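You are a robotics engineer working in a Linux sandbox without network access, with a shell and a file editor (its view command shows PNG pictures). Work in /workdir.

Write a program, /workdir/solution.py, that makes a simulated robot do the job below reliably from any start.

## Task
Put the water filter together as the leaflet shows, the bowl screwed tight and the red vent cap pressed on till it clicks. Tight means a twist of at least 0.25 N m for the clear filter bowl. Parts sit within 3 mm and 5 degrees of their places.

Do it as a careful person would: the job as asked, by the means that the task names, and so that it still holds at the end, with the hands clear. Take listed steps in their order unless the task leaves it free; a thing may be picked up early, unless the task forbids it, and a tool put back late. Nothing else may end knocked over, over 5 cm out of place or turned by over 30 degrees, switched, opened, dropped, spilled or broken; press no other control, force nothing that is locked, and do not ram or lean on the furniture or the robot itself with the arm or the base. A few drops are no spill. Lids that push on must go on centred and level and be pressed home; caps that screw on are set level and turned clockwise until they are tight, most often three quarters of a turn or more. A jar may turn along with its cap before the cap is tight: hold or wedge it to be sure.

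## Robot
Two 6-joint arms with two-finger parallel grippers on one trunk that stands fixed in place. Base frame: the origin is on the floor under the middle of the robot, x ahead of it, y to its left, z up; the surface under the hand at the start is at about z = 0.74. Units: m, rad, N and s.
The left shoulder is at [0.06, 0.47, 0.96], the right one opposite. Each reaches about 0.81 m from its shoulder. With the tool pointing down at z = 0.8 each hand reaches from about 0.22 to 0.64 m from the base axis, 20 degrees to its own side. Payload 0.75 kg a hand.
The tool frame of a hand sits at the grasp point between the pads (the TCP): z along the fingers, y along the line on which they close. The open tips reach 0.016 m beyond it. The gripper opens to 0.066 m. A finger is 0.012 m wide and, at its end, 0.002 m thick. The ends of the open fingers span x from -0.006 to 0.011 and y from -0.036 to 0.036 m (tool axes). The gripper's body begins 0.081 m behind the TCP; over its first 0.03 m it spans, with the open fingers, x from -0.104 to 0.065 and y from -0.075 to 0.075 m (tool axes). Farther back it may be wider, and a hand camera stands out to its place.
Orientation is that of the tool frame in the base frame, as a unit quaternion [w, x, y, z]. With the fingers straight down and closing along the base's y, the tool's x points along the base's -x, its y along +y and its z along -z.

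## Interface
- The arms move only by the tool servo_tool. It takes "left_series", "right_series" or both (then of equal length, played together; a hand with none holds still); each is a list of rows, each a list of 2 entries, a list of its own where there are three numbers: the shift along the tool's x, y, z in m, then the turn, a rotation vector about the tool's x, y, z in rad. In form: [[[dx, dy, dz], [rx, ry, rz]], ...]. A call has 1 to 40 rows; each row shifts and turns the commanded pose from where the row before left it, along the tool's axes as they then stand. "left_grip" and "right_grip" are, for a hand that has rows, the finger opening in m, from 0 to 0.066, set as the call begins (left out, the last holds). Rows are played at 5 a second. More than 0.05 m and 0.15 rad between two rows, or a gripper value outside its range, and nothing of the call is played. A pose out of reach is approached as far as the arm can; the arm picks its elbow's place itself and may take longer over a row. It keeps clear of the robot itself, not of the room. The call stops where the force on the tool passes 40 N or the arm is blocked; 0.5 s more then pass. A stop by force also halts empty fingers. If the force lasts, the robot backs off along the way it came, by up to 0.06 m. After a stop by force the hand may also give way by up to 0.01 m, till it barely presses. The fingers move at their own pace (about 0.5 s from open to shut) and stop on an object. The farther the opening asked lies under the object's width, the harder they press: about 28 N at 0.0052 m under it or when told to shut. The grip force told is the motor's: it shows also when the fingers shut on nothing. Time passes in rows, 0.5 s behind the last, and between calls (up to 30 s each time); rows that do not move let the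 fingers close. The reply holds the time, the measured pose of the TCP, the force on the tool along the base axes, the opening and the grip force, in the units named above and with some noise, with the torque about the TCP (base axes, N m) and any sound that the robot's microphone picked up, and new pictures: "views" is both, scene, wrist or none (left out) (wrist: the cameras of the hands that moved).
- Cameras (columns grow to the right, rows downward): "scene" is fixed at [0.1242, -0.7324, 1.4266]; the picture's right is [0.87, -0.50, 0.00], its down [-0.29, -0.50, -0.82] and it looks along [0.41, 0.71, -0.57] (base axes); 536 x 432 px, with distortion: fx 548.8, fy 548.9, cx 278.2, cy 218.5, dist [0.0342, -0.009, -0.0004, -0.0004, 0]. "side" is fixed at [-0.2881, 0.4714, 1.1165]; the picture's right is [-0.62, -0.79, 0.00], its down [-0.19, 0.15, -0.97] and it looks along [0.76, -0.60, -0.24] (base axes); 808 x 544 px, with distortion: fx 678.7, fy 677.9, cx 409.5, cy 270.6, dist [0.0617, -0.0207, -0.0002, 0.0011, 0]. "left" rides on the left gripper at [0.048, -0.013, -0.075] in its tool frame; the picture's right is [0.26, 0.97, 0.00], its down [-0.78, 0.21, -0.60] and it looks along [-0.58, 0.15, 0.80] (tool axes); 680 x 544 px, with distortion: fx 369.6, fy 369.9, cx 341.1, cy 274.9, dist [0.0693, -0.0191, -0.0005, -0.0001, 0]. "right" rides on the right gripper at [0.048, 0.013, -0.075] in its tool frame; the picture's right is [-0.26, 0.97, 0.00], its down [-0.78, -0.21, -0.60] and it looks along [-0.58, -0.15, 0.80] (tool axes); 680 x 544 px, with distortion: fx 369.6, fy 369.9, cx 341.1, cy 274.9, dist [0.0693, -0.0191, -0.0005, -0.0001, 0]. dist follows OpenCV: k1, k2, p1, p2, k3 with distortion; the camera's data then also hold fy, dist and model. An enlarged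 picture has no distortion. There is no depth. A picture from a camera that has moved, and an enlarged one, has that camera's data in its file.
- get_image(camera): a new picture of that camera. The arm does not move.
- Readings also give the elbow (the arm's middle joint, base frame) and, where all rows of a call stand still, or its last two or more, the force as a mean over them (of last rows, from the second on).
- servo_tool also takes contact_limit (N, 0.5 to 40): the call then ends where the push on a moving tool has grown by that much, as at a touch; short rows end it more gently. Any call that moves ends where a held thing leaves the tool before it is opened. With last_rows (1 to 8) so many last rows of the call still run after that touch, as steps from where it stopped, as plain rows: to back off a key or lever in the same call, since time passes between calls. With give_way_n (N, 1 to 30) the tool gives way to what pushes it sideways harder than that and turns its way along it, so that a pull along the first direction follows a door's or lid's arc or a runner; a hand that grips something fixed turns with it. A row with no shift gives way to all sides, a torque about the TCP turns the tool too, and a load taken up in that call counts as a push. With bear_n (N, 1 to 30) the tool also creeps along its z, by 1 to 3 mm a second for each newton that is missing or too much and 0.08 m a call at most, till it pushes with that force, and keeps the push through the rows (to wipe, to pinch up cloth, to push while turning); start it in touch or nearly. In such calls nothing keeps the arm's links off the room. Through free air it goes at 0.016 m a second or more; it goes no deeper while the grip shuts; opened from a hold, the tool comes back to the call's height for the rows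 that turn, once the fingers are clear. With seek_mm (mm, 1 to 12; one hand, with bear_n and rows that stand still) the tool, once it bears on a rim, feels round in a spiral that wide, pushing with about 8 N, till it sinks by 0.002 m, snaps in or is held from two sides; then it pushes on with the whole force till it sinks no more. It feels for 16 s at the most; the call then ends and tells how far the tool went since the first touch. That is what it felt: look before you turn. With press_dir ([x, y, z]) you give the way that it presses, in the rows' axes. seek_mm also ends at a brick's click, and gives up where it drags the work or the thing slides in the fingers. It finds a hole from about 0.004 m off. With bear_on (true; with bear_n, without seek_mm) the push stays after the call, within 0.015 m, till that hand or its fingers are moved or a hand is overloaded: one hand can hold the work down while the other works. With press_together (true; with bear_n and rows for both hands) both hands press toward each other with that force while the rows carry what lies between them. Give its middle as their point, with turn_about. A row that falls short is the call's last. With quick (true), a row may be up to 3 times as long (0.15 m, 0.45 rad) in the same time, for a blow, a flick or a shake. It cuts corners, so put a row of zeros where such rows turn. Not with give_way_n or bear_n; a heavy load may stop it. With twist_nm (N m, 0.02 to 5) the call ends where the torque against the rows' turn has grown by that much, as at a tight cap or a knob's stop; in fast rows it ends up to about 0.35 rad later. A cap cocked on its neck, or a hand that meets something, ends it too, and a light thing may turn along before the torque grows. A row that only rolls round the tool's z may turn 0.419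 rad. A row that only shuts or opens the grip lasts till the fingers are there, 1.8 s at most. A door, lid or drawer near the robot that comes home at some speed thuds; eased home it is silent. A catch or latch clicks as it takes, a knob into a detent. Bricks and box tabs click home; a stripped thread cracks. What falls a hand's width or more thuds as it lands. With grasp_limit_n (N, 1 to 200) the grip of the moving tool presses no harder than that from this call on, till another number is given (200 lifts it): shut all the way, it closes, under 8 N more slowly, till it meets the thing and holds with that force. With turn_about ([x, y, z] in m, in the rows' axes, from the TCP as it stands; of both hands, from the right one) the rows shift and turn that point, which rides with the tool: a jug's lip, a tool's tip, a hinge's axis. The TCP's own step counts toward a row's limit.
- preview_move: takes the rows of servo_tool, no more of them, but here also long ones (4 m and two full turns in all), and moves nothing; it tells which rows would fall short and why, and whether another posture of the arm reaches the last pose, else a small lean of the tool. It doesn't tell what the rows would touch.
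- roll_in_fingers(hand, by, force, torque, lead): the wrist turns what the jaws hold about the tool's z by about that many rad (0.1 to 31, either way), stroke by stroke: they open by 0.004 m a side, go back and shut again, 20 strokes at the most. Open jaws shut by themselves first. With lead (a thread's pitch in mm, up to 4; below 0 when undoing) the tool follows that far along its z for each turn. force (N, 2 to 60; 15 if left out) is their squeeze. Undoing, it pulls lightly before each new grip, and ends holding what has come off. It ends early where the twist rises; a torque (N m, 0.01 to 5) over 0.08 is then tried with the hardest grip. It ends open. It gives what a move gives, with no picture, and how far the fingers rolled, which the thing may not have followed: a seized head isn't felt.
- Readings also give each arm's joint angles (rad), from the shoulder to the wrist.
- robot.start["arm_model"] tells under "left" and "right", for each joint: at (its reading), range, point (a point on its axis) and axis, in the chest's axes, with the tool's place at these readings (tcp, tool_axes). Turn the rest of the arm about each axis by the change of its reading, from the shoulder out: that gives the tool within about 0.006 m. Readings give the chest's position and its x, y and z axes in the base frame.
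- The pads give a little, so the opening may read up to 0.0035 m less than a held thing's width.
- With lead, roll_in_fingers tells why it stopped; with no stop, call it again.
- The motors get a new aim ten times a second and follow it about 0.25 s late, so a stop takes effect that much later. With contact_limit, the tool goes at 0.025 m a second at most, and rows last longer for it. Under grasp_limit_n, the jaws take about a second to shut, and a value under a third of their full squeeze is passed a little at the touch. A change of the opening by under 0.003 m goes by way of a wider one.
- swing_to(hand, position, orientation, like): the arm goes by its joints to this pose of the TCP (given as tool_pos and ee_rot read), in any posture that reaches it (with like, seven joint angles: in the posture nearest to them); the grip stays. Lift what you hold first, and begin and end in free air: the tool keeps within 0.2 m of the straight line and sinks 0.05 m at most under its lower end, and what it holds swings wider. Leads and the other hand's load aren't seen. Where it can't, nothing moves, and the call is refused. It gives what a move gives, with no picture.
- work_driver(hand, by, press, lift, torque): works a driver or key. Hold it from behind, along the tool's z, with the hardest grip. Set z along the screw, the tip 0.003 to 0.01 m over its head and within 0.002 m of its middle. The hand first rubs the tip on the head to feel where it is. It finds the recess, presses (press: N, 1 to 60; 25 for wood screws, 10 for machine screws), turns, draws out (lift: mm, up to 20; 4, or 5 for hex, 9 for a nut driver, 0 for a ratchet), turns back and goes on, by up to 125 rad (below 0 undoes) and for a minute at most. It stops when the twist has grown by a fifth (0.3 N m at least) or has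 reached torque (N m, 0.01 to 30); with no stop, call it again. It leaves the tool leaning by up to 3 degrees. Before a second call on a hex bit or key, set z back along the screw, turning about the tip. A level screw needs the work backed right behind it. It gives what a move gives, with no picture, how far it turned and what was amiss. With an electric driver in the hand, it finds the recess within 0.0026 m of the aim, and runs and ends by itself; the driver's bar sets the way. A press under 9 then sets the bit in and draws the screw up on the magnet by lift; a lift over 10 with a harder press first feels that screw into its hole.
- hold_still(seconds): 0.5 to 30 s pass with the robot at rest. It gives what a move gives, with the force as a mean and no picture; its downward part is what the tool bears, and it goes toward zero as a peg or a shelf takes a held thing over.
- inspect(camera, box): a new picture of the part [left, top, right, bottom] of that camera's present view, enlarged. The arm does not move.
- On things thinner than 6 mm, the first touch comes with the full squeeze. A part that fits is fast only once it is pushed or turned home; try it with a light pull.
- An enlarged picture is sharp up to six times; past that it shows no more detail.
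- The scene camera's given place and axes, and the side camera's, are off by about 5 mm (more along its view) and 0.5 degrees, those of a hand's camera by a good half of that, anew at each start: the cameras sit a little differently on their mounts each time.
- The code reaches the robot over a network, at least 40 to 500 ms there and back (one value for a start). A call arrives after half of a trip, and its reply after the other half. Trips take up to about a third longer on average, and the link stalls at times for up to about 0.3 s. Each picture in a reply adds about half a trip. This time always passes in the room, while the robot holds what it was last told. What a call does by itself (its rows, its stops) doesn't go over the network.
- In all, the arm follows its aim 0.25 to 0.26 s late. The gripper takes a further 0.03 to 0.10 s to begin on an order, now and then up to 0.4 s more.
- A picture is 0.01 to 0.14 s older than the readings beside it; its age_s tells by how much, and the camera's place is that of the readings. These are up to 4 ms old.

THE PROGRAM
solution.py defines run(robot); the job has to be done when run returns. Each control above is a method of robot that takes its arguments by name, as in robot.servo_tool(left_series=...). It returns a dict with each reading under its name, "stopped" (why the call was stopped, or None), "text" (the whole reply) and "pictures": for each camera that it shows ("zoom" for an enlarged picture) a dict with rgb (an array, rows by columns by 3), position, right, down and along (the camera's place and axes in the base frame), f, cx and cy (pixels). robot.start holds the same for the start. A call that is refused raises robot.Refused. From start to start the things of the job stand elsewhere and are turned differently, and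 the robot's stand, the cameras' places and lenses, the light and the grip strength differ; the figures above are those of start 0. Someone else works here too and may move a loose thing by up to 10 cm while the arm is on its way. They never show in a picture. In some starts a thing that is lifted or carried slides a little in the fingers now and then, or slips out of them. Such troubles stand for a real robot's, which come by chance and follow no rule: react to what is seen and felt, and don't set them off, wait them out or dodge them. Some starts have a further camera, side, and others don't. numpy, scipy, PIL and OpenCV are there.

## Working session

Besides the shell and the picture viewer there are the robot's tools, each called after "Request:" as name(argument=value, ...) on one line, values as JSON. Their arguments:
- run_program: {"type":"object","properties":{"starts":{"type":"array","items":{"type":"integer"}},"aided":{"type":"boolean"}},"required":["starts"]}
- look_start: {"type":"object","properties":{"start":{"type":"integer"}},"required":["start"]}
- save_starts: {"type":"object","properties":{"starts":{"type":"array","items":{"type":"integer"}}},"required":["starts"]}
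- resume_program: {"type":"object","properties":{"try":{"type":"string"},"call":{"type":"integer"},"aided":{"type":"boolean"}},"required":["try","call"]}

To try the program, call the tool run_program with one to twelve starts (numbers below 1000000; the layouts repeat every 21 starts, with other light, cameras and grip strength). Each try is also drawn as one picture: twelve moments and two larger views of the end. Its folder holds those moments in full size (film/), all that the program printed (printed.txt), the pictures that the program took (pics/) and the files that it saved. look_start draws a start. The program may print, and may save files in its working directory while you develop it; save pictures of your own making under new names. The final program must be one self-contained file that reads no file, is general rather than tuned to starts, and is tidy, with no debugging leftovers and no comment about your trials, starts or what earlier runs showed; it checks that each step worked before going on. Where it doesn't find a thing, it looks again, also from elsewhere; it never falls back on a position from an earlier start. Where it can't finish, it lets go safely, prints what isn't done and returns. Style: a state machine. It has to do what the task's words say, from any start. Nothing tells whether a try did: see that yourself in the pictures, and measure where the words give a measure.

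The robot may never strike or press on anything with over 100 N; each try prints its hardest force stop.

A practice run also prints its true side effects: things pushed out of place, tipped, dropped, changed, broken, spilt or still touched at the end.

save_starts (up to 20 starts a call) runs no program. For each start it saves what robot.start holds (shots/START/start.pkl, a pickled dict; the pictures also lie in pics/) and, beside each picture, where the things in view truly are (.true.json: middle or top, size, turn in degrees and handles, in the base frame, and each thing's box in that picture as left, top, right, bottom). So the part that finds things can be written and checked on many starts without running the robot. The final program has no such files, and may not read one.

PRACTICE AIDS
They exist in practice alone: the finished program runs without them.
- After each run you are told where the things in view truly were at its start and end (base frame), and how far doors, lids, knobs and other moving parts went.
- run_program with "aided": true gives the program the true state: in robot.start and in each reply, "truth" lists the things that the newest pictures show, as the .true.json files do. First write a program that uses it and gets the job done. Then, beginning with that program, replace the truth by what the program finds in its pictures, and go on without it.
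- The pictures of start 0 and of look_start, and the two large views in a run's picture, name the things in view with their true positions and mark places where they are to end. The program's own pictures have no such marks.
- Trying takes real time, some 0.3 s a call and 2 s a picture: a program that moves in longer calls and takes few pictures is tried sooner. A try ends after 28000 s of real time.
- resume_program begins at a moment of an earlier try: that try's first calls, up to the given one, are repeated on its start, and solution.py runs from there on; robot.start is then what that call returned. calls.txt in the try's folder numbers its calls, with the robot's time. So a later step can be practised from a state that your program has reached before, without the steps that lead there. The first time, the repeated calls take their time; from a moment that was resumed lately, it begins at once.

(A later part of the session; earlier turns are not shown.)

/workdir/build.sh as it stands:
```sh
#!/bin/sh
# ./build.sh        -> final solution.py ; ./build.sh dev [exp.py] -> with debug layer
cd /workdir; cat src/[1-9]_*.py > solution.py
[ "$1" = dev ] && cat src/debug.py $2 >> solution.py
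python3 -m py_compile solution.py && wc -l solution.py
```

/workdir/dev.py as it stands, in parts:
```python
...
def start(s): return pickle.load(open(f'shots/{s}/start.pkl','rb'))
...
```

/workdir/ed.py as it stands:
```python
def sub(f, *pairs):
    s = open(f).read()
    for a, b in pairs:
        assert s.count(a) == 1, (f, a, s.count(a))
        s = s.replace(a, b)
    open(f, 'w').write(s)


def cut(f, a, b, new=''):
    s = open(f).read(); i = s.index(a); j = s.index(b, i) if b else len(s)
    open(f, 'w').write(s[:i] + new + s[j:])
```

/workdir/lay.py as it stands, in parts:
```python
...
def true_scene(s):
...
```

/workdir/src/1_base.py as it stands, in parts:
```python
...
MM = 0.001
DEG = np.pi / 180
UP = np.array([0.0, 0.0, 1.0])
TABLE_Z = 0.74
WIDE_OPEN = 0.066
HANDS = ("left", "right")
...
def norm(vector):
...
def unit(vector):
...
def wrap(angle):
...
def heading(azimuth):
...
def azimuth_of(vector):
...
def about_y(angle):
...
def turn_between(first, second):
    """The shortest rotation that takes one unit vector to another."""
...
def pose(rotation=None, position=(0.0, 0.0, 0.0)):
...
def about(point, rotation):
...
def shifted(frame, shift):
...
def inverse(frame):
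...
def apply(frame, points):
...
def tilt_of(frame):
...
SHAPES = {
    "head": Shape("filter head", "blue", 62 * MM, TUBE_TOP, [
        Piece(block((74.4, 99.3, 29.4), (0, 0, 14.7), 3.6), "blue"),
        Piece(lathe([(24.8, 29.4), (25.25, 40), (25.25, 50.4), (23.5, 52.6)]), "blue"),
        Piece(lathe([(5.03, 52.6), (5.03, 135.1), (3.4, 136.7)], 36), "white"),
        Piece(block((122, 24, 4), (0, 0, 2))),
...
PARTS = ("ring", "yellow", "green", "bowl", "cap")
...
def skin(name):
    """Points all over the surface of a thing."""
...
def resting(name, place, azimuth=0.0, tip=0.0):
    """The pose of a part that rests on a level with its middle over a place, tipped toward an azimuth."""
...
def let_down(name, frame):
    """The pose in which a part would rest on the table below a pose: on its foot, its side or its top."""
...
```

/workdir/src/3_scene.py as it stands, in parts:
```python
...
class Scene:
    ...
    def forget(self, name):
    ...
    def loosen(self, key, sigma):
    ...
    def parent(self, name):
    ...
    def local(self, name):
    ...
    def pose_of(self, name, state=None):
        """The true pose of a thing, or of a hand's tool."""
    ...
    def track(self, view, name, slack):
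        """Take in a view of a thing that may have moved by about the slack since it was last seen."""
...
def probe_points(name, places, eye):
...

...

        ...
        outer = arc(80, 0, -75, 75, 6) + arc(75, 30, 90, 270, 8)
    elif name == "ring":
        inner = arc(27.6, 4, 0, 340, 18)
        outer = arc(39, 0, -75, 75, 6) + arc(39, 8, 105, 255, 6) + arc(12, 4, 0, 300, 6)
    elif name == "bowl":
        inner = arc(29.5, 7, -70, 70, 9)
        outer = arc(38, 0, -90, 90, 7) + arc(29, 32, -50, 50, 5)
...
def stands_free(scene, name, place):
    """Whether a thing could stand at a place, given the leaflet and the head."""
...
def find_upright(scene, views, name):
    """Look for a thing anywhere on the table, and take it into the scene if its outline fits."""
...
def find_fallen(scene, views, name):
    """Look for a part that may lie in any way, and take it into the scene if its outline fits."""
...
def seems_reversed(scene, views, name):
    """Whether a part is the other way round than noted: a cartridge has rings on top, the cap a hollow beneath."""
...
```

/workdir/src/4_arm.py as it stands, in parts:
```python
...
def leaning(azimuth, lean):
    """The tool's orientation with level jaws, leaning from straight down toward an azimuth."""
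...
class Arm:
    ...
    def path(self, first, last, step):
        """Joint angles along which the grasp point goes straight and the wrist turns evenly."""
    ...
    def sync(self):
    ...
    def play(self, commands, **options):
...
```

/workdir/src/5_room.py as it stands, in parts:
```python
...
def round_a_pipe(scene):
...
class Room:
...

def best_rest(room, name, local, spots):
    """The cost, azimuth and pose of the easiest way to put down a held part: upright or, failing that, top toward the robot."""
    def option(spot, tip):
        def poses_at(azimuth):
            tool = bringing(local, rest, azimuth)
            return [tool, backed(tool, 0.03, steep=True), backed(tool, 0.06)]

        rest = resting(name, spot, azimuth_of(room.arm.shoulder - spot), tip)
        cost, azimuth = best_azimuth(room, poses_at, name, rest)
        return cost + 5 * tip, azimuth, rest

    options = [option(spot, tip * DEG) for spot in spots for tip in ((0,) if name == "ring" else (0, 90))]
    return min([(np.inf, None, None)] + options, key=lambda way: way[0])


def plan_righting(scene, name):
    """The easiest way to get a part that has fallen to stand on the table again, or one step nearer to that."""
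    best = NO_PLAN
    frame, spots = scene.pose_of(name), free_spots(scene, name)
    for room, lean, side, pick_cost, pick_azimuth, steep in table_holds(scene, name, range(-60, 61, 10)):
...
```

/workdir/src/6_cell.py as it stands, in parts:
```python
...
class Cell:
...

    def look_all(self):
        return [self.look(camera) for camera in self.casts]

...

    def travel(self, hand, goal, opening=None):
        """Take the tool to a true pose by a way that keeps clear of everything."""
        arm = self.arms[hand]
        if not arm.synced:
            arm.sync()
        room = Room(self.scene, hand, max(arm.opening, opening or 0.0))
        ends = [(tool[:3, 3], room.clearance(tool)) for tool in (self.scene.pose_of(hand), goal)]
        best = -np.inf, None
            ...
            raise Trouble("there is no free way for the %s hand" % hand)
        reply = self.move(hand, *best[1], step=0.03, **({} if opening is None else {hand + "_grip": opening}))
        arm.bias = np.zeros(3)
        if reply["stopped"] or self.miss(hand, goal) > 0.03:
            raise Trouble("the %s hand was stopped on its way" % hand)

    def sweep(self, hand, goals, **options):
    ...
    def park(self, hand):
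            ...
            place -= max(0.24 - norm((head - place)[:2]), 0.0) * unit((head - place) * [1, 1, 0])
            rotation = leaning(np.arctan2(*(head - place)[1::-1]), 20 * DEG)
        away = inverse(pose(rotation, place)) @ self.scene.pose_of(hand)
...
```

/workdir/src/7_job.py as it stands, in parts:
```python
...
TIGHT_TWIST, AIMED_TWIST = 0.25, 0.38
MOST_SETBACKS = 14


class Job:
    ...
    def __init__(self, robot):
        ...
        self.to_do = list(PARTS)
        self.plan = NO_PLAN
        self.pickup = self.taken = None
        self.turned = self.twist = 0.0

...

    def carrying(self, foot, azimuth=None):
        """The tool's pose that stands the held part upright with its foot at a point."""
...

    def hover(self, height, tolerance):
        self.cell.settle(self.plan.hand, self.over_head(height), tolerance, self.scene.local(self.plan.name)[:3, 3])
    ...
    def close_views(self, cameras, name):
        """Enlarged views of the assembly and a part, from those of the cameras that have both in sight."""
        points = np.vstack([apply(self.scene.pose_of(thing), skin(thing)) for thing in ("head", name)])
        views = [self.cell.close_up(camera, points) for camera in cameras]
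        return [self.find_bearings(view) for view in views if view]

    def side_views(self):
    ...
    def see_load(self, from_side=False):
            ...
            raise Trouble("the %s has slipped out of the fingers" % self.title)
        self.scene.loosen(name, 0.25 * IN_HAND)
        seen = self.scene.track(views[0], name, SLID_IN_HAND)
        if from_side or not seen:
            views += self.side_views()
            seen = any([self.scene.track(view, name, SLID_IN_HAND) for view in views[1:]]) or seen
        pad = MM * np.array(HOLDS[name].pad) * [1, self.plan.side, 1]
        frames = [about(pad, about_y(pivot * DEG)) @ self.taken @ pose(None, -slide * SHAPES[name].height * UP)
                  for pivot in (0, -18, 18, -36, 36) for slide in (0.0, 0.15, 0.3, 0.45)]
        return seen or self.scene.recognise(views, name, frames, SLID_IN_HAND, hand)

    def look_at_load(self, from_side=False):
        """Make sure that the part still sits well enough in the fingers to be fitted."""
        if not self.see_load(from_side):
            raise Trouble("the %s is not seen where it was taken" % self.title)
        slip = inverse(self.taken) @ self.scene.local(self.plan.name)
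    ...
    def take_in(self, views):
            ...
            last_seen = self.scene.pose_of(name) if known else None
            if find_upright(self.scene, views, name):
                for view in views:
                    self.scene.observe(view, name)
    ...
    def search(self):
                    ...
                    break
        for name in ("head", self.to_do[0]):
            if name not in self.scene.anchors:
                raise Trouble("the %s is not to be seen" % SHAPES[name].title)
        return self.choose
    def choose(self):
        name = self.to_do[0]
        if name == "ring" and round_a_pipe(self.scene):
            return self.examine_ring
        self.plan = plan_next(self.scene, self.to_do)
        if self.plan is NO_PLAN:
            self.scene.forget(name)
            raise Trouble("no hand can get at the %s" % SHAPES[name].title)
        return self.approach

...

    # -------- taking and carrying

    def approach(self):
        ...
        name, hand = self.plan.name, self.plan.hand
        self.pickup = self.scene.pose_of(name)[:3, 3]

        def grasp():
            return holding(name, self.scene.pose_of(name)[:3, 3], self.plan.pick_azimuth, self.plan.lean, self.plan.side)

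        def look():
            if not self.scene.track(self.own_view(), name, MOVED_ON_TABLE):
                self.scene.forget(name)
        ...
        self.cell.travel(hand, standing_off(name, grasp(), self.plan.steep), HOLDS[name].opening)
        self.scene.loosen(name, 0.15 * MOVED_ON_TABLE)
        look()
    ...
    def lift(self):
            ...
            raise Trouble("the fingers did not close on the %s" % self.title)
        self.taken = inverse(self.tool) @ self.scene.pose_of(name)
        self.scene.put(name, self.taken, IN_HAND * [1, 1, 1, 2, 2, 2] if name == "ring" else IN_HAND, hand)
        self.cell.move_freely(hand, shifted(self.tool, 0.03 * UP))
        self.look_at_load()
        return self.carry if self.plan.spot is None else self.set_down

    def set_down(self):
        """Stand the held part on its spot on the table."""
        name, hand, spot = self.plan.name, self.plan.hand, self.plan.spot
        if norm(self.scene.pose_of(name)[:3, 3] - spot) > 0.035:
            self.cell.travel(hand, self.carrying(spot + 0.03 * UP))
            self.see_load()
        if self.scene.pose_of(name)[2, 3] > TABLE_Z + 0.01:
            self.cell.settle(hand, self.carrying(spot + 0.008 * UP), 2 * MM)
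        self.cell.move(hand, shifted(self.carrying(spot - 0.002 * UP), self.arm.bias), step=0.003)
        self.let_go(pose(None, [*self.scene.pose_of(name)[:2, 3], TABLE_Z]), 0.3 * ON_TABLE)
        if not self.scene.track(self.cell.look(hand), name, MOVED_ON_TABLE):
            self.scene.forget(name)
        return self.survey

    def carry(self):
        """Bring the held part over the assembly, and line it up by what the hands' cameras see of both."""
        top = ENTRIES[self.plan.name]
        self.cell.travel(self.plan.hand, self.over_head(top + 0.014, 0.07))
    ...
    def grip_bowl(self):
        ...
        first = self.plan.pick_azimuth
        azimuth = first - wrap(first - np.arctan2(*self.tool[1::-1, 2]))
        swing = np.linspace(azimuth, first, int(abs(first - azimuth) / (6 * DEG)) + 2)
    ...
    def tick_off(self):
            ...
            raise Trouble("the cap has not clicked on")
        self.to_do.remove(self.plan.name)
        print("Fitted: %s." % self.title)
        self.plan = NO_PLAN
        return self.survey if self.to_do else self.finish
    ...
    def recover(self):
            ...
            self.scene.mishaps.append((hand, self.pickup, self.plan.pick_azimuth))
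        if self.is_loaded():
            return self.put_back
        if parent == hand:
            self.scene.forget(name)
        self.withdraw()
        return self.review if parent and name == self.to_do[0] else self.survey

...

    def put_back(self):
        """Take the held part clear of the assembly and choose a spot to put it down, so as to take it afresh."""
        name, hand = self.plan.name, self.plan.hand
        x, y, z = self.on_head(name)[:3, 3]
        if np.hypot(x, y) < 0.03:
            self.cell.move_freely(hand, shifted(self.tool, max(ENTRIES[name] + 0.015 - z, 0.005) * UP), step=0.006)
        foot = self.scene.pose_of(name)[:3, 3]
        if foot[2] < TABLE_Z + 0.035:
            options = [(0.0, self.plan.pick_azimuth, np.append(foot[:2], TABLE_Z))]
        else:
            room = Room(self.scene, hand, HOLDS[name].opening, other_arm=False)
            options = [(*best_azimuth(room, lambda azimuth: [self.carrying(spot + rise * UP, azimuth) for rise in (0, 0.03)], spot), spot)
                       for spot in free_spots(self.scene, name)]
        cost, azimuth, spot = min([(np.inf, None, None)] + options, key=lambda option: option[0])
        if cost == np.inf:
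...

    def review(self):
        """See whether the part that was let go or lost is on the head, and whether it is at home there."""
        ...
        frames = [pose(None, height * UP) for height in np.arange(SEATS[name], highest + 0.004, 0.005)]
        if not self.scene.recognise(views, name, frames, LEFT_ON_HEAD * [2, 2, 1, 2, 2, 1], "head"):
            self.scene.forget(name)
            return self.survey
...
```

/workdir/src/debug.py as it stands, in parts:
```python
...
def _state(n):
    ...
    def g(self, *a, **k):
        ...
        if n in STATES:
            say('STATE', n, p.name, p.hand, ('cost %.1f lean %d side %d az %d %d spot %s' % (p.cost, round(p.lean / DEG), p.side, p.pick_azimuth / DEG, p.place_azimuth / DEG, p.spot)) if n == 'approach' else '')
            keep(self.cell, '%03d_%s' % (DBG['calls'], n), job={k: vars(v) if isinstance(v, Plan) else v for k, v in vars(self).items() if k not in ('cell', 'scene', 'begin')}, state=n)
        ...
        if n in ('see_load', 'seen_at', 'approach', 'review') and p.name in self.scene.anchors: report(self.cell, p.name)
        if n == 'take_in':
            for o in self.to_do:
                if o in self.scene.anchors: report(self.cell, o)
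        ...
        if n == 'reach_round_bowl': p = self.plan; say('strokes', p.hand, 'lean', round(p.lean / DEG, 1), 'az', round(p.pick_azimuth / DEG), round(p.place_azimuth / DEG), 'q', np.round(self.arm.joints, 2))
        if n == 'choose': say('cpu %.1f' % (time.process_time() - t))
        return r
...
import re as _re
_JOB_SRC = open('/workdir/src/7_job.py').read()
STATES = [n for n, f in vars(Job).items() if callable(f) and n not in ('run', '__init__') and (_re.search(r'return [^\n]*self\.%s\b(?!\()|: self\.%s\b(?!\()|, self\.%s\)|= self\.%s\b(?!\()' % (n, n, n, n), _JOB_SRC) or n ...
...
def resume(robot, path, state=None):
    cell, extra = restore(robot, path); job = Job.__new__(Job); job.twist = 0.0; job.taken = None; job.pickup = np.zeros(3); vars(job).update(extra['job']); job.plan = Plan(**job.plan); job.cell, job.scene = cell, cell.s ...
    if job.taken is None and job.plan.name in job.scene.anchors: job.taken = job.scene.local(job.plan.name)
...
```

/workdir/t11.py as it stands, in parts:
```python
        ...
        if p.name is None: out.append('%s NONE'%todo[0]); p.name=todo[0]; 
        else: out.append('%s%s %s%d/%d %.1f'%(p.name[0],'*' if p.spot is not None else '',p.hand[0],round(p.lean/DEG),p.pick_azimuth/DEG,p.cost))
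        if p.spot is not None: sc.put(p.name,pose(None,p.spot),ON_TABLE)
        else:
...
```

```bash
cd /workdir && cat > tmp/p.py <<'E'
from ed import *
sub('src/6_cell.py',
('''    def travel(self, hand, goal, opening=None):
        """Take the tool to a true pose by a way that keeps clear of everything."""
        arm = self.arms[hand]
        if not arm.synced:
            arm.sync()
        room = Room(self.scene, hand, max(arm.opening, opening or 0.0))
''', '''    def free_route(self, hand, goal, opening):
        """The first of the routes that keeps well clear of everything, or else the clearest."""
        arm = self.arms[hand]
        room = Room(self.scene, hand, opening)
'''),
('''        reply = self.move(hand, *best[1], step=0.03, **({} if opening is None else {hand + "_grip": opening}))
        arm.bias = np.zeros(3)
        if reply["stopped"] or self.miss(hand, goal) > 0.03:
            raise Trouble("the %s hand was stopped on its way" % hand)
''', '''        return best[1]

    def travel(self, hand, goal, opening=None):
        """Take the tool to a true pose by a free route. Where the arm can't follow a row, go on in shorter ones."""
        arm = self.arms[hand]
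        arm.bias = np.zeros(3)
        for step in (0.03, 0.015, 0.008):
            if not arm.synced:
                arm.sync()
            route = self.free_route(hand, goal, max(arm.opening, opening or 0.0))
            reply = self.move(hand, *route, step=step, **({} if opening is None else {hand + "_grip": opening}))
            if "out of reach" not in reply["text"]:
                break
        if reply["stopped"] or self.miss(hand, goal) > 0.03:
            raise Trouble("the %s hand was stopped on its way (%s)" % (hand, reply["stopped"] or "out of reach"))
'''),
("rotation = leaning(np.arctan2(*(head - place)[1::-1]), 20 * DEG)", "rotation = leaning(azimuth_of(head - place), 20 * DEG)"),
('''    def look_all(self):
''', '''    def close_ups(self, cameras, *names):
        points = np.vstack([apply(self.scene.pose_of(name), skin(name)) for name in names])
        return [view for view in [self.close_up(camera, points) for camera in cameras] if view]

    def look_all(self):
'''))

sub('src/7_job.py',
("MOST_SETBACKS = 14\n", "MOST_SETBACKS, MOST_ROUNDS = 14, 40\n"),
('''        self.plan = NO_PLAN
        self.pickup = self.taken = None
''', '''        self.fallen = set()
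        self.plan = NO_PLAN
        self.rounds = 0
        self.pickup = self.taken = None
'''),
('''        points = np.vstack([apply(self.scene.pose_of(thing), skin(thing)) for thing in ("head", name)])
        views = [self.cell.close_up(camera, points) for camera in cameras]
        return [self.find_bearings(view) for view in views if view]
''', '''        return [self.find_bearings(view) for view in self.cell.close_ups(cameras, "head", name)]
'''),
('''            if find_upright(self.scene, views, name):
''', '''            if (find_fallen if name in self.fallen else find_upright)(self.scene, views, name):
'''),
('''        for name in ("head", self.to_do[0]):
            if name not in self.scene.anchors:
''', '''        self.fallen |= set(self.to_do[:1]) - set(self.scene.anchors)
        for name in ("head", self.to_do[0]):
            if name not in self.scene.anchors:
'''),
('''        name = self.to_do[0]
        if name == "ring" and round_a_pipe(self.scene):
''', '''        name = self.to_do[0]
        self.rounds += 1
        if self.rounds > MOST_ROUNDS:
            return self.give_up
        if self.fallen & set(self.scene.anchors):
            return self.examine_fallen
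        if name == "ring" and round_a_pipe(self.scene):
'''),
('''    # -------- taking and carrying
''', '''    def examine_fallen(self):
        """See closely how a part has come to rest and, unless it stands on the table, plan to stand it up."""
        name = min(self.fallen & set(self.scene.anchors), key=PARTS.index)
        views = self.cell.close_ups(self.cell.casts, name)
        if not find_fallen(self.scene, views, name):
            return self.search
        frame = self.scene.pose_of(name)
        if name in ("yellow", "green", "cap") and seems_reversed(self.scene, views, name):
            frame = frame @ pose(about_y(np.pi), SHAPES[name].height * UP)
        if tilt_of(frame) < 10 * DEG and frame[2, 3] < TABLE_Z + 0.005:
            self.fallen.remove(name)
            self.scene.put(name, let_down(name, frame), 0.3 * ON_TABLE)
            return self.choose
        self.scene.put(name, frame, 0.3 * ASKEW)
        self.plan = plan_righting(self.scene, name)
        if self.plan is NO_PLAN:
            raise Trouble("no hand can get at the %s where it has fallen" % SHAPES[name].title)
        print("The %s has fallen and is being picked up." % self.title)
        return self.approach

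    # -------- taking and carrying
'''),
('''        self.pickup = self.scene.pose_of(name)[:3, 3]

        def grasp():
            return holding(name, self.scene.pose_of(name)[:3, 3], self''', '''        self.pickup = self.scene.pose_of(name)[:3, 3]
        slack = ASKEW if name in self.fallen else MOVED_ON_TABLE

        def grasp():
            return holding(name, self.scene.pose_of(name), self'''),
("if not self.scene.track(self.own_view(), name, MOVED_ON_TABLE):", "if not self.scene.track(self.own_view(), name, slack):"),
("self.scene.loosen(name, 0.15 * MOVED_ON_TABLE)", "self.scene.loosen(name, 0.15 * slack)"),
('''        self.taken = inverse(self.tool) @ self.scene.pose_of(name)
''', '''        local = inverse(self.tool) @ self.scene.pose_of(name)
        squared = turn_between(local[:3, 2], unit(local[:3, 2] * [1, 0, 1]))
        self.taken = about(MM * np.array(HOLDS[name].pad) * [1, 0, 1], squared) @ local
'''),
("self.carry if self.plan.spot is None else", "self.carry if self.plan.rest is None else"),
("azimuth = first - wrap(first - np.arctan2(*self.tool[1::-1, 2]))", "azimuth = first - wrap(first - azimuth_of(self.tool[:3, 2]))"),
('''        self.to_do.remove(self.plan.name)
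''', '''        self.to_do.remove(self.plan.name)
        self.fallen.discard(self.plan.name)
'''),
('''        if self.is_loaded():
            return self.put_back
        if parent == hand:
''', '''        if self.is_loaded():
            return self.put_back
        if parent or sum(norm(place - self.pickup) < 0.02 for _, place, _ in self.scene.mishaps) > 1:
            self.fallen.add(name)
        if parent == hand:
'''),
('''        if not self.scene.recognise(views, name, frames, LEFT_ON_HEAD * [2, 2, 1, 2, 2, 1], "head"):
''', '''        if name == "ring":
            frames += [resting(name, 35 * MM * UP, azimuth * DEG, 18 * DEG) for azimuth in range(0, 360, 45)]
        guesses = [(frame, LEFT_ON_HEAD * [2, 2, 1, 2, 2, 1]) for frame in frames]
        if not self.scene.recognise(views, name, guesses, "head") or tilt_of(self.on_head(name)) > 24 * DEG:
'''))
cut('src/7_job.py', '    def carrying(', '    def hover(', '''    def underside(self):
        """How far the lowest point of the part is above the table."""
        return lowest(SHAPES[self.plan.name].pieces[:1], self.scene.pose_of(self.plan.name)) - TABLE_Z

    def carrying(self, frame, rise):
        """The tool's pose that brings the held part to some height above a pose."""
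        return bringing(self.scene.local(self.plan.name), shifted(frame, rise * UP), self.plan.place_azimuth)

    def over_head(self, height, back=0.0):
        return shifted(self.carrying(self.scene.pose_of("head"), height), -back * heading(self.plan.place_azimuth))

''')
cut('src/7_job.py', '        self.scene.loosen(name, 0.25 * IN_HAND)', '    def look_at_load(', '''        self.scene.loosen(name, 0.25 * IN_HAND)
        seen = self.scene.observe(views[0], name, surprise=3.5)
        if from_side or not seen:
            views += self.side_views()
        if seen:
            for view in views[1:]:
                self.scene.track(view, name, SLID_IN_HAND)
            return True
        pad = MM * np.array(HOLDS[name].pad) * [1, self.plan.side, 1]
        slid = [(about(pad, about_y(pivot * DEG)) @ self.taken @ pose(None, -slide * SHAPES[name].height * UP), SLID_IN_HAND)
                for pivot in (0, -18, 18, -36, 36) for slide in (0.0, 0.15, 0.3, 0.45)]
        return self.scene.recognise(views, name, [(self.scene.local(name), IN_HAND)] + slid, hand)

''')
cut('src/7_job.py', '    def set_down(', '    def carry(', '''    def set_down(self):
        """Take the held part clear of the assembly, and put it down on the table."""
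        name, hand, rest = self.plan.name, self.plan.hand, self.plan.rest
        if norm(self.on_head(name)[:2, 3]) < 0.03:
            self.cell.move_freely(hand, shifted(self.tool, max(ENTRIES[name] + 0.015 - self.underside(), 0.005) * UP), step=0.006)
        if self.cell.miss(hand, self.carrying(rest, 0.0)) > 0.02:
            self.cell.travel(hand, self.carrying(rest, 0.03))
            self.see_load()
        if self.underside() > 0.01:
            self.cell.settle(hand, self.carrying(rest, 0.008), 2 * MM)
        self.cell.move(hand, shifted(self.carrying(rest, -0.002), self.arm.bias), step=0.003)
        self.let_go(let_down(name, self.scene.pose_of(name)), 0.3 * ON_TABLE)
        if not self.scene.track(self.cell.look(hand), name, MOVED_ON_TABLE):
            self.scene.forget(name)
        return self.survey

''')
cut('src/7_job.py', '    def put_back(', '    def review(', '''    def put_back(self):
        """Choose where to put the held part down, so as to take it afresh."""
        name, hand = self.plan.name, self.plan.hand
        if self.underside() < 0.035 and norm(self.on_head(name)[:2, 3]) > 0.065:
            azimuth, rest = azimuth_of(self.tool[:3, 1]) - 90 * DEG, let_down(name, self.scene.pose_of(name))
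        else:
            room = Room(self.scene, hand, HOLDS[name].opening, other_arm=False)
            _, azimuth, rest = best_rest(room, name, self.scene.local(name), free_spots(self.scene, name))
        if rest is None:
            raise Trouble("there is no place to put the %s down" % self.title)
        self.plan = replace(self.plan, place_azimuth=azimuth, rest=rest)
        return self.set_down

''')
sub('src/debug.py',
("p.place_azimuth / DEG, p.spot))", "p.place_azimuth / DEG, p.rest is not None and (np.round(p.rest[:3, 3], 3), round(tilt_of(p.rest) / DEG))))"),
("job.twist = 0.0; job.taken = None;", "job.twist = 0.0; job.rounds = 0; job.fallen = set(); job.taken = None;"),
("job.plan = Plan(**job.plan);", "job.plan.pop('spot', None); job.plan = Plan(**job.plan);"),
("if n == 'choose': say", "if n in ('choose', 'examine_fallen'): say"),
("""        if n == 'take_in':
""", """        if n == 'examine_fallen':
            for o in self.to_do:
                if o in self.scene.anchors and (o in self.fallen or o == self.to_do[0]): report(self.cell, o)
        if n == 'take_in':
"""))
sub('t11.py', ("if p.spot is not None else", "if p.rest is not None else"), ("if p.spot is not None: sc.put(p.name,pose(None,p.spot),ON_TABLE)", "if p.rest is not None: sc.put(p.name,p.rest,ON_TABLE)"))
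E
python3 tmp/p.py && ./build.sh dev && cat t11.py lay.py && cat > t22.py <<'E'
from lay import *
import sys
rng=np.random.default_rng(int(sys.argv[1]))
for k in range(14):
    s=rng.integers(21); sc=true_scene(s); name=['yellow','green','bowl','cap','cap'][k%5]
    for n in PARTS[:PARTS.index(name)]: sc.put(n,pose(None,SEATS[n]*UP),ON_HEAD,'head')
    while True:
        p=np.array([rng.uniform(.25,.55),rng.uniform(-.35,.35),TABLE_Z]); tip=180 if k%5==4 else 90; az=rng.uniform(-np.pi,np.pi)
        f=resting(name,p,az,tip*DEG); pts=apply(f,skin(name))
        oth=np.vstack([apply(sc.pose_of(o),skin(o)) for o in sc.anchors if o!=name])
        if stands_free(sc,name,p) and np.linalg.norm(pts[::3,None]-oth[::2],axis=2).min()>.012: break
    sc.put(name,f,ON_TABLE); out='%2d %-6s at %s az %4d tip %d:'%(s,name,np.round(p[:2],2),az/DEG,tip)
    for i in range(4):
        t=time.time(); P=plan_righting(sc,name)
        if P is NO_PLAN: out+=' NONE'; break
        T=bringing(inverse(holding(name,sc.pose_of(name),P.pick_azimuth,P.lean,P.side))@sc.pose_of(name),P.rest,P.place_azimuth)
        out+=' [%s c%.1f lean %d az %d -> lean %d az %d tip %d %.0fs]'%(P.hand[0],P.cost,round(P.lean/DEG),P.pick_azimuth/DEG,round(np.arcsin(T[:3,2]@heading(P.place_azimuth))/DEG),P.place_azimuth/DEG,round(tilt_of(P.rest)/DEG),time.time()-t)
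        sc.put(name,P.rest,ON_TABLE)
        if tilt_of(P.rest)<.1: break
    print(out,flush=True)
E
export OMP_NUM_THREADS=1; (python3 t22.py 1 > tmp/o1 2>&1 & python3 t22.py 2 > tmp/o2 2>&1; wait); cat tmp/o1 tmp/o2
```

```text
2450 solution.py
from lay import *
import time
import sys
for s in map(int,sys.argv[1:]):
    sc=true_scene(s); todo=list(PARTS); out=[]; t=time.process_time()
    for k in range(10):
        if not todo: break
        p=plan_next(sc,todo)
        if p.name is None: out.append('%s NONE'%todo[0]); p.name=todo[0]; 
        else: out.append('%s%s %s%d/%d %.1f'%(p.name[0],'*' if p.rest is not None else '',p.hand[0],round(p.lean/DEG),p.pick_azimuth/DEG,p.cost))
        if p.rest is not None: sc.put(p.name,p.rest,ON_TABLE)
        else:
            sc.put(p.name,pose(None,SEATS[p.name]*UP),ON_HEAD,'head'); todo.remove(p.name)
            if p.name=='bowl': st=plan_strokes(sc); out.append('[%s %d %d]'%(st.hand[0],round(st.lean/DEG),round((st.pick_azimuth-st.place_azimuth)/DEG)))
        NO_PLAN.name=None
    print(s,' | '.join(out),'cpu %.0f'%(time.process_time()-t),flush=True)
from dev import *
KEY=dict(ring='black',yellow='yellow',green='green',bowl='clear',cap='red')
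HEADS=[(.52,-.05),(.52,-.05),(.52,-.05),(.52,-.05),(.57,0),(.52,-.05),(.57,-.1),(.52,-.05),(.52,0),(.57,.05),(.52,0),(.52,.05),(.52,.05),(.52,.15),(.52,-.05),(.52,-.05),(.52,.05),(.52,-.05),(.475,-.262),(.52,.05),(.52,.05)]
LEAF=[(.766,-.115,-81),(.758,-.082,-95),(.722,-.088,-85),(.795,-.078,-97),(.813,.101,-75),(.737,-.159,-98),(.797,.01,-96),(.768,.087,-71),(.784,-.012,-91),(.816,.017,-92),(.777,-.008,-95),(.69,-.06,-98),(.783,-.015,-99),(.765,.094,-90),(.676,-.13,-98),(.763,-.022,-85),(.751,.003,-100),(.749,-.088,-111),(.671,-.428,-149),(.792,.031,-101),(.703,.138,-91)]
exec(''.join(open(f).read() for f in sorted(glob.glob('src/[1-5]_*.py'))))
class R: pass
def true_scene(s):
    r=R(); r.start=start(s); arms={h:Arm(r,h,[]) for h in HANDS}; sc=Scene(arms); T=truth(s); k=s%21
    sc.put('head',pose(turn(UP*(-45*DEG if k==18 else 0)),[*HEADS[k],TABLE_Z]),ON_TABLE)
    Rl=turn(UP*(LEAF[k][2]+90)*DEG); sc.put('leaflet',pose(Rl,np.array([*LEAF[k][:2],TABLE_Z])-Rl@[.0965,0,0]),ON_TABLE)
    for n in PARTS: sc.put(n,pose(None,[*T[KEY[n]]['centre'][:2],TABLE_Z]),ON_TABLE)
    return sc
Traceback (most recent call last):
  File "/workdir/t22.py", line 14, in <module>
    t=time.time(); P=plan_righting(sc,name)
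      ^^^^
NameError: name 'time' is not defined. Did you forget to import 'time'?
Traceback (most recent call last):
  File "/workdir/t22.py", line 14, in <module>
    t=time.time(); P=plan_righting(sc,name)
      ^^^^
NameError: name 'time' is not defined. Did you forget to import 'time'?
```

```bash
cd /workdir; sed -i 's/^import sys/import sys,time/' t22.py; export OMP_NUM_THREADS=1; (timeout 500 python3 t22.py 1 > tmp/o1 2>&1 & timeout 500 python3 t22.py 2 > tmp/o2 2>&1; wait); cat tmp/o1 tmp/o2
```

```text
 9 yellow at [ 0.54 -0.25] az  161 tip 90: [r c3.1 lean 50 az -18 -> lean -40 az 264 tip 0 1s]
10 green  at [ 0.34 -0.05] az  117 tip 90: [l c2.6 lean 50 az -62 -> lean -40 az 135 tip 0 3s]
 5 bowl   at [ 0.41 -0.33] az   91 tip 90: [r c0.9 lean -30 az 91 -> lean 60 az 56 tip 0 1s]
 8 cap    at [ 0.41 -0.12] az  103 tip 90: [l c0.9 lean 50 az -76 -> lean -40 az 95 tip 0 2s]
 2 cap    at [ 0.39 -0.26] az  -34 tip 180: NONE
 6 yellow at [ 0.31 -0.17] az   90 tip 90: [l c0.8 lean 50 az -89 -> lean -40 az 141 tip 0 2s]
 1 green  at [0.4  0.34] az  166 tip 90: [l c0.6 lean 50 az -13 -> lean -40 az 95 tip 0 2s]
 5 bowl   at [0.3  0.33] az    5 tip 90: [l c0.5 lean -30 az 5 -> lean 60 az -47 tip 0 1s]
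 6 cap    at [0.44 0.19] az   40 tip 90: [l c1.1 lean -40 az 40 -> lean 50 az -63 tip 0 1s]
 2 cap    at [ 0.53 -0.32] az   10 tip 180: NONE
18 yellow at [0.27 0.1 ] az  126 tip 90: [l c7.9 lean -10 az -53 -> lean -10 az -55 tip 90 1s] [l c0.3 lean 50 az -55 -> lean -40 az 111 tip 0 1s]
 9 green  at [ 0.43 -0.17] az  122 tip 90: [r c1.1 lean -40 az 122 -> lean 50 az 55 tip 0 2s]
12 bowl   at [0.4  0.18] az -126 tip 90: [l c1.5 lean 50 az 53 -> lean -40 az 125 tip 0 2s]
10 cap    at [0.5  0.13] az  103 tip 90: [l c1.2 lean 50 az -76 -> lean -40 az 95 tip 0 1s]
17 yellow at [0.34 0.22] az -146 tip 90: [l c3.1 lean 40 az 33 -> lean -50 az 95 tip 0 2s]
 5 green  at [0.43 0.16] az -112 tip 90: [l c0.9 lean -40 az -112 -> lean 50 az -47 tip 0 2s]
18 bowl   at [0.33 0.11] az   22 tip 90: [l c1.0 lean -30 az 22 -> lean 60 az -48 tip 0 1s]
 1 cap    at [ 0.3  -0.05] az   60 tip 90: [l c1.4 lean 50 az -119 -> lean -40 az 95 tip 0 4s]
19 cap    at [0.44 0.33] az   65 tip 180: NONE
 8 yellow at [0.4  0.27] az   99 tip 90: [l c1.5 lean 50 az -80 -> lean -40 az 143 tip 0 2s]
20 green  at [ 0.28 -0.28] az -107 tip 90: [r c8.6 lean 10 az 72 -> lean 10 az 55 tip 90 3s] [r c7.9 lean 10 az 55 -> lean 10 az 55 tip 90 3s] [r c7.9 lean 10 az 55 -> lean 10 az 55 tip 90 3s] [r c7.9 lean 10 az 55 -> lean 10 az 55 tip 90 3s]
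 6 bowl   at [0.52 0.13] az  125 tip 90: [l c0.7 lean 50 az -54 -> lean -40 az 139 tip 0 1s]
12 cap    at [0.37 0.01] az   33 tip 90: [l c8.8 lean 0 az -146 -> lean 0 az -55 tip 90 3s] [l c0.7 lean 50 az -55 -> lean -40 az 139 tip 0 1s]
13 cap    at [ 0.51 -0.04] az  141 tip 180: NONE
 9 yellow at [0.35 0.02] az -102 tip 90: [r c0.9 lean 50 az 77 -> lean -40 az 264 tip 0 2s]
12 green  at [ 0.28 -0.32] az   72 tip 90: [r c0.5 lean -40 az 72 -> lean 50 az 47 tip 0 2s]
12 bowl   at [0.52 0.23] az  -41 tip 90: [l c11.0 lean -20 az 138 -> lean -20 az -50 tip 90 2s] [l c0.4 lean 60 az -50 -> lean -30 az 123 tip 0 1s]
 9 cap    at [ 0.37 -0.21] az -118 tip 90: [r c0.7 lean 50 az 61 -> lean -40 az 250 tip 0 1s]
```

```bash
cd /workdir && cat > tmp/p.py <<'E'
from ed import *
cut('src/5_room.py', 'def best_rest(', 'def plan_righting(', '''def best_rest(room, name, local, spots):
    """The cost, azimuth and pose of the easiest way to put down a held part: upright or else with its top toward an arm."""
    def option(rest):
        def poses_at(azimuth):
            tool = bringing(local, rest, azimuth)
            return [tool, backed(tool, 0.03, steep=True), backed(tool, 0.06)]

        cost, azimuth = best_azimuth(room, poses_at, name, rest)
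        return cost + 6 * tilt_of(rest) + rest[0, 2], azimuth, rest

    stances = [(0, 0)] + [(azimuth, 90) for azimuth in (80, 125, 180, -125, -80) if name != "ring"]
    options = [option(resting(name, spot, azimuth * DEG, tip * DEG)) for spot in spots for azimuth, tip in stances]
    return min([(np.inf, None, None)] + options, key=lambda way: way[0])


''')
E
python3 tmp/p.py; cat > tmp/d.py <<'E'
import sys; sys.path.insert(0,'.')
from lay import *
sc=true_scene(20); name='green'
for n in PARTS[:2]: sc.put(n,pose(None,SEATS[n]*UP),ON_HEAD,'head')
for o in sc.anchors: print(o,np.round(sc.pose_of(o)[:2,3],2))
sp=free_spots(sc,name); print(np.round(sp,2))
sc.put(name,resting(name,sp[0],-125*DEG,90*DEG),ON_TABLE); frame=sc.pose_of(name)
for room, lean, side, c, az, steep in table_holds(sc,name,range(-60,61,10)):
    if c<np.inf:
        local = inverse(holding(name, frame, az, lean, side)) @ frame
        r=best_rest(room,name,local,sp); print(room.arm.hand,round(lean/DEG),'%.1f'%c,round(az/DEG),'%.1f'%r[0])
E
export OMP_NUM_THREADS=1; (timeout 500 python3 t22.py 1 > tmp/o1 2>&1 & timeout 500 python3 t22.py 2 > tmp/o2 2>&1; wait); cat tmp/o1 tmp/o2 | grep -E "tip 180|tip 90 |NONE"; python3 tmp/d.py
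```

```text
 2 cap    at [ 0.39 -0.26] az  -34 tip 180: [r c10.2 lean 50 az 33 -> lean -40 az -54 tip 90 2s] [l c2.5 lean 50 az -55 -> lean -40 az 95 tip 0 5s]
 2 cap    at [ 0.53 -0.32] az   10 tip 180: [r c10.2 lean 50 az 17 -> lean -40 az -54 tip 90 2s] [l c2.5 lean 50 az -55 -> lean -40 az 95 tip 0 5s]
18 yellow at [0.27 0.1 ] az  126 tip 90: [l c8.9 lean -10 az -53 -> lean -10 az -54 tip 90 2s] [l c0.5 lean 50 az -54 -> lean -40 az 111 tip 0 1s]
19 cap    at [0.44 0.33] az   65 tip 180: [l c10.2 lean 50 az -20 -> lean -40 az 54 tip 90 3s] [r c3.9 lean 50 az 55 -> lean -40 az 264 tip 0 6s]
20 green  at [ 0.28 -0.28] az -107 tip 90: [r c9.6 lean 10 az 72 -> lean 10 az 55 tip 90 3s] [r c8.9 lean 10 az 55 -> lean 10 az 55 tip 90 3s] [r c8.9 lean 10 az 55 -> lean 10 az 55 tip 90 3s] [r c8.9 lean 10 az 55 -> lean 10 az 55 tip 90 4s]
12 cap    at [0.37 0.01] az   33 tip 90: [l c9.8 lean 0 az -146 -> lean 0 az -55 tip 90 4s] [l c0.7 lean 50 az -55 -> lean -40 az 109 tip 0 2s]
13 cap    at [ 0.51 -0.04] az  141 tip 180: [l c9.9 lean -40 az 138 -> lean 50 az -125 tip 90 4s] [r c2.2 lean 50 az 54 -> lean -40 az 264 tip 0 3s]
12 bowl   at [0.52 0.23] az  -41 tip 90: [l c9.8 lean 0 az -41 -> lean 0 az -125 tip 90 2s] [l c0.9 lean -20 az -125 -> lean 70 az -61 tip 0 3s]
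head [0.52 0.05]
leaflet [0.61 0.14]
ring [0.52 0.05]
yellow [0.52 0.05]
green [0.35 0.11]
bowl [ 0.32 -0.17]
cap [0.55 0.29]
[[ 0.38 -0.    0.74]
 [ 0.34  0.06  0.74]
 [ 0.32 -0.04  0.74]
 [ 0.4  -0.08  0.74]]
right 10 0.0 55 8.9
right 20 0.0 55 8.9
right 30 0.0 55 8.9
right 0 0.3 55 8.9
left 10 0.8 -125 9.6
left 20 0.8 -125 9.6
left 30 0.9 -125 9.6
left 0 1.2 -125 9.6
left -10 1.2 55 8.9
left -20 1.2 55 9.0
left -30 1.3 55 10.1
left 40 2.3 -125 9.7
right 40 3.2 55 9.2
left -40 6.5 55 10.2
```

```bash
cd /workdir && cat > tmp/p.py <<'E'
from ed import *
cut('src/5_room.py', 'def best_rest(', 'def plan_righting(', '''def free_rests(scene, name):
    """Poses to put a part down in, each with a cost: upright, or else lying so that a hand can stand it up next."""
    rooms = [Room(scene, hand, HOLDS[name].opening, [name], other_arm=False) for hand in HANDS]
    rests = []
    for spot in free_spots(scene, name):
        rests.append((0.0, resting(name, spot)))
        for azimuth in np.arange(-120, 121, 30) * DEG if name != "ring" else []:
            rest = resting(name, spot, azimuth + np.pi, 90 * DEG)
            tool = holding(name, rest, azimuth, 50 * DEG, 1)
            rests.append((8 + min(strain(room.arm, tool) + crowding(room.clearance(tool)) for room in rooms), rest))
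    return sorted(rests, key=lambda option: option[0])


def best_rest(room, name, local, rests):
    """The cost and azimuth of the easiest way to put down a held part, and the pose that it is left in."""
    best = np.inf, None, None
    for rest_cost, rest in rests:
        def poses_at(azimuth):
            tool = bringing(local, rest, azimuth)
            return [tool, backed(tool, 0.03, steep=True), backed(tool, 0.06)]

        if rest_cost < best[0]:
            cost, azimuth = best_azimuth(room, poses_at, name, rest)
            best = min(best, (rest_cost + cost, azimuth, rest), key=lambda option: option[0])
    return best


''')
sub('src/5_room.py', ("frame, spots = scene.pose_of(name), free_spots(scene, name)", "frame, rests = scene.pose_of(name), free_rests(scene, name)"),
 ("best_rest(room, name, local, spots)", "best_rest(room, name, local, rests)"))
sub('src/7_job.py', ("self.scene.local(name), free_spots(self.scene, name))", "self.scene.local(name), free_rests(self.scene, name))"))
E
python3 tmp/p.py; export OMP_NUM_THREADS=1; (timeout 500 python3 t22.py 1 > tmp/o1 2>&1 & timeout 500 python3 t22.py 2 > tmp/o2 2>&1; wait);(timeout 500 python3 t22.py 3 > tmp/o3 2>&1 & timeout 500 python3 t22.py 4 > tmp/o4 2>&1; wait); cat tmp/o[1-4] | grep -E "tip 180|tip 90 |NONE|Error"; cat tmp/o[1-4] | wc -l
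```

```text
 2 cap    at [ 0.39 -0.26] az  -34 tip 180: [r c9.0 lean -40 az 220 -> lean 50 az 60 tip 90 3s] [l c1.3 lean 50 az -120 -> lean -40 az 95 tip 0 4s]
 2 cap    at [ 0.53 -0.32] az   10 tip 180: [r c8.9 lean -40 az 175 -> lean 50 az 60 tip 90 2s] [l c1.3 lean 50 az -120 -> lean -40 az 95 tip 0 2s]
18 yellow at [0.27 0.1 ] az  126 tip 90: [l c8.2 lean -10 az -53 -> lean -10 az -59 tip 90 2s] [l c0.4 lean 50 az -59 -> lean -40 az 111 tip 0 1s]
19 cap    at [0.44 0.33] az   65 tip 180: [l c9.0 lean -40 az 151 -> lean 50 az -60 tip 90 2s] [r c1.3 lean 50 az 119 -> lean -40 az 264 tip 0 3s]
20 green  at [ 0.28 -0.28] az -107 tip 90: [r c9.3 lean 10 az 72 -> lean 10 az 29 tip 90 3s] [r c1.6 lean 50 az 29 -> lean -40 az 273 tip 0 5s]
12 cap    at [0.37 0.01] az   33 tip 90: [r c8.5 lean 10 az 33 -> lean 10 az 59 tip 90 3s] [l c1.6 lean -40 az 60 -> lean 50 az -63 tip 0 4s]
13 cap    at [ 0.51 -0.04] az  141 tip 180: [l c8.5 lean -40 az 138 -> lean 50 az -60 tip 90 3s] [r c1.3 lean 50 az 119 -> lean -40 az 264 tip 0 2s]
12 bowl   at [0.52 0.23] az  -41 tip 90: [l c8.4 lean 0 az -41 -> lean 0 az -60 tip 90 2s] [r c1.1 lean 50 az 119 -> lean -40 az 257 tip 0 2s]
 3 cap    at [ 0.41 -0.05] az   31 tip 90: [r c8.6 lean 30 az 31 -> lean 30 az 60 tip 90 1s] [l c1.4 lean -40 az 60 -> lean 50 az -48 tip 0 3s]
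 3 cap    at [ 0.46 -0.15] az -179 tip 180: [r c8.9 lean -40 az 196 -> lean 50 az 60 tip 90 2s] [l c1.3 lean 50 az -120 -> lean -40 az 95 tip 0 2s]
15 yellow at [ 0.48 -0.33] az   74 tip 90: [r c9.1 lean 10 az 74 -> lean 10 az 60 tip 90 2s] [l c1.3 lean 50 az -119 -> lean -40 az 103 tip 0 3s]
10 green  at [0.28 0.11] az  155 tip 90: [l c8.4 lean -10 az -24 -> lean -10 az -59 tip 90 2s] [l c1.5 lean 50 az -59 -> lean -40 az 135 tip 0 2s]
15 cap    at [0.45 0.13] az  115 tip 180: [l c8.9 lean -40 az 116 -> lean 50 az -60 tip 90 3s] [r c1.6 lean -40 az -60 -> lean 50 az 63 tip 0 4s]
 9 green  at [ 0.5  -0.07] az   -7 tip 90: [r c8.9 lean 20 az -7 -> lean 20 az 59 tip 90 2s] [l c1.2 lean 50 az -119 -> lean -40 az 141 tip 0 3s]
 3 cap    at [0.33 0.04] az  -36 tip 90: [l c8.5 lean 0 az -36 -> lean 0 az -60 tip 90 3s] [r c1.6 lean -40 az -60 -> lean 50 az 63 tip 0 3s]
 3 cap    at [ 0.53 -0.23] az   39 tip 90: [r c8.4 lean 0 az 39 -> lean 0 az 60 tip 90 1s] [l c1.3 lean 50 az -120 -> lean -40 az 95 tip 0 2s]
 6 cap    at [0.53 0.12] az -131 tip 180: [l c8.8 lean -40 az 120 -> lean 50 az -60 tip 90 2s] [r c1.2 lean 50 az 119 -> lean -40 az 218 tip 0 2s]
14 yellow at [ 0.4 -0. ] az    0 tip 90: [r c8.9 lean 10 az 0 -> lean 10 az 60 tip 90 3s] [l c1.3 lean 50 az -119 -> lean -40 az 95 tip 0 3s]
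 1 cap    at [ 0.39 -0.2 ] az   69 tip 90: [r c8.6 lean 0 az 69 -> lean 0 az 60 tip 90 2s] [l c1.3 lean 50 az -119 -> lean -40 az 95 tip 0 3s]
 5 cap    at [ 0.48 -0.22] az  -14 tip 180: [r c8.9 lean -40 az 188 -> lean 50 az 60 tip 90 2s] [l c1.3 lean 50 az -120 -> lean -40 az 95 tip 0 2s]
10 yellow at [ 0.3 -0.2] az  166 tip 90: [r c8.7 lean 10 az -13 -> lean 10 az 59 tip 90 2s] [r c0.5 lean 50 az 59 -> lean -40 az 266 tip 0 1s]
17 cap    at [0.54 0.28] az  -37 tip 90: [l c8.4 lean 0 az -37 -> lean 0 az -60 tip 90 3s] [r c1.6 lean -40 az -60 -> lean 50 az 63 tip 0 5s]
56
```

```bash
cd /workdir && cat > e24.py <<'E'

class Stop(Exception): pass


def truth_of(job, name):
    t = DBG['truth'].get(TKEY[name])
    return 'true(%d) %s tilt %s yaw %s' % (t['call'] - DBG['calls'], np.round(np.array(t['centre']) / MM), t['tilt'], t['yaw'])


def experiment(robot):
    global seems_reversed, plan_next
    job = Job(robot); cell = job.cell; scene = job.scene
    job.begin()
    rng = np.random.default_rng(int(robot.start['left_tool_pos'][0] * 1e4) + int(robot.start['right_tool_pos'][0] * 1e4))
    _sr, _pn = seems_reversed, plan_next
    def sr(scene, views, name):
        r = _sr(scene, views, name)
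        keep(cell, 'zoom_%03d_%s' % (DBG['calls'], name), views=[{k: (v.astype(np.float16) if k == 'rgb' else v) for k, v in vars(w).items() if k != 'maps'} for w in views], truth=DBG['truth'], name=name)
        P = scene.pose_of(name); t = DBG['truth'][TKEY[name]]
        say('REV', name, r, 'est tilt %.0f az %.0f' % (tilt_of(P) / DEG, azimuth_of(P[:3, 2]) / DEG), truth_of(job, name))
        return r
    seems_reversed = sr
    dropped = []
    def pn(scene, to_do):
        if dropped: raise Stop()
        return _pn(scene, to_do)
    plan_next = pn
    def carry():
        name, hand = job.plan.name, job.plan.hand
        top = 0.137 if name != 'cap' else 0.157
        goal = job.over_head(top + 0.014, 0.07); share = rng.uniform(0.45, 1.0)
        if name == 'ring':
            cell.travel(hand, goal); job.hover(top + 0.012, 2 * MM); goal = shifted(job.over_head(0.065), np.append(rng.normal(0, 0.004, 2), 0)); share = rng.uniform(0.3, 1.0)
        arm = job.arm; play = arm.play
        def split(commands, **o):
            k = max(int(share * (len(commands) - 3)), 1)
            del arm.play
            play(commands[:k], **o)
            return play(commands[k:] + commands[-1:], **{hand + '_grip': min(HOLDS[name].width + 0.012, WIDE_OPEN)})
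        arm.play = split; dropped.append(1)
        if name == 'ring': cell.move(hand, goal)
        else: cell.travel(hand, goal)
        raise Trouble('practice drop of ' + name)
    job.carry = carry
    def tick_off(): raise Stop()
    job.tick_off = tick_off
    for name in ORDER:
        job.to_do = [name]; job.rounds = 25; job.fallen = set(); dropped.clear(); job.plan = NO_PLAN; job.begin = job.survey; scene.mishaps.clear()
        try: job.run(); ok = 'GAVE UP'
        except Stop: ok = 'done'
        cell.look_all()
        print('RESULT', name, ok, truth_of(job, name))
        if ok != 'done': break
        if name == 'ring' and scene.parent('ring'): break
E
(echo "ORDER = ('cap', 'green', 'yellow', 'cap', 'bowl', 'ring')"; cat e24.py) > tmp/e.py; ./build.sh dev tmp/e.py
```

```text
2517 solution.py
```

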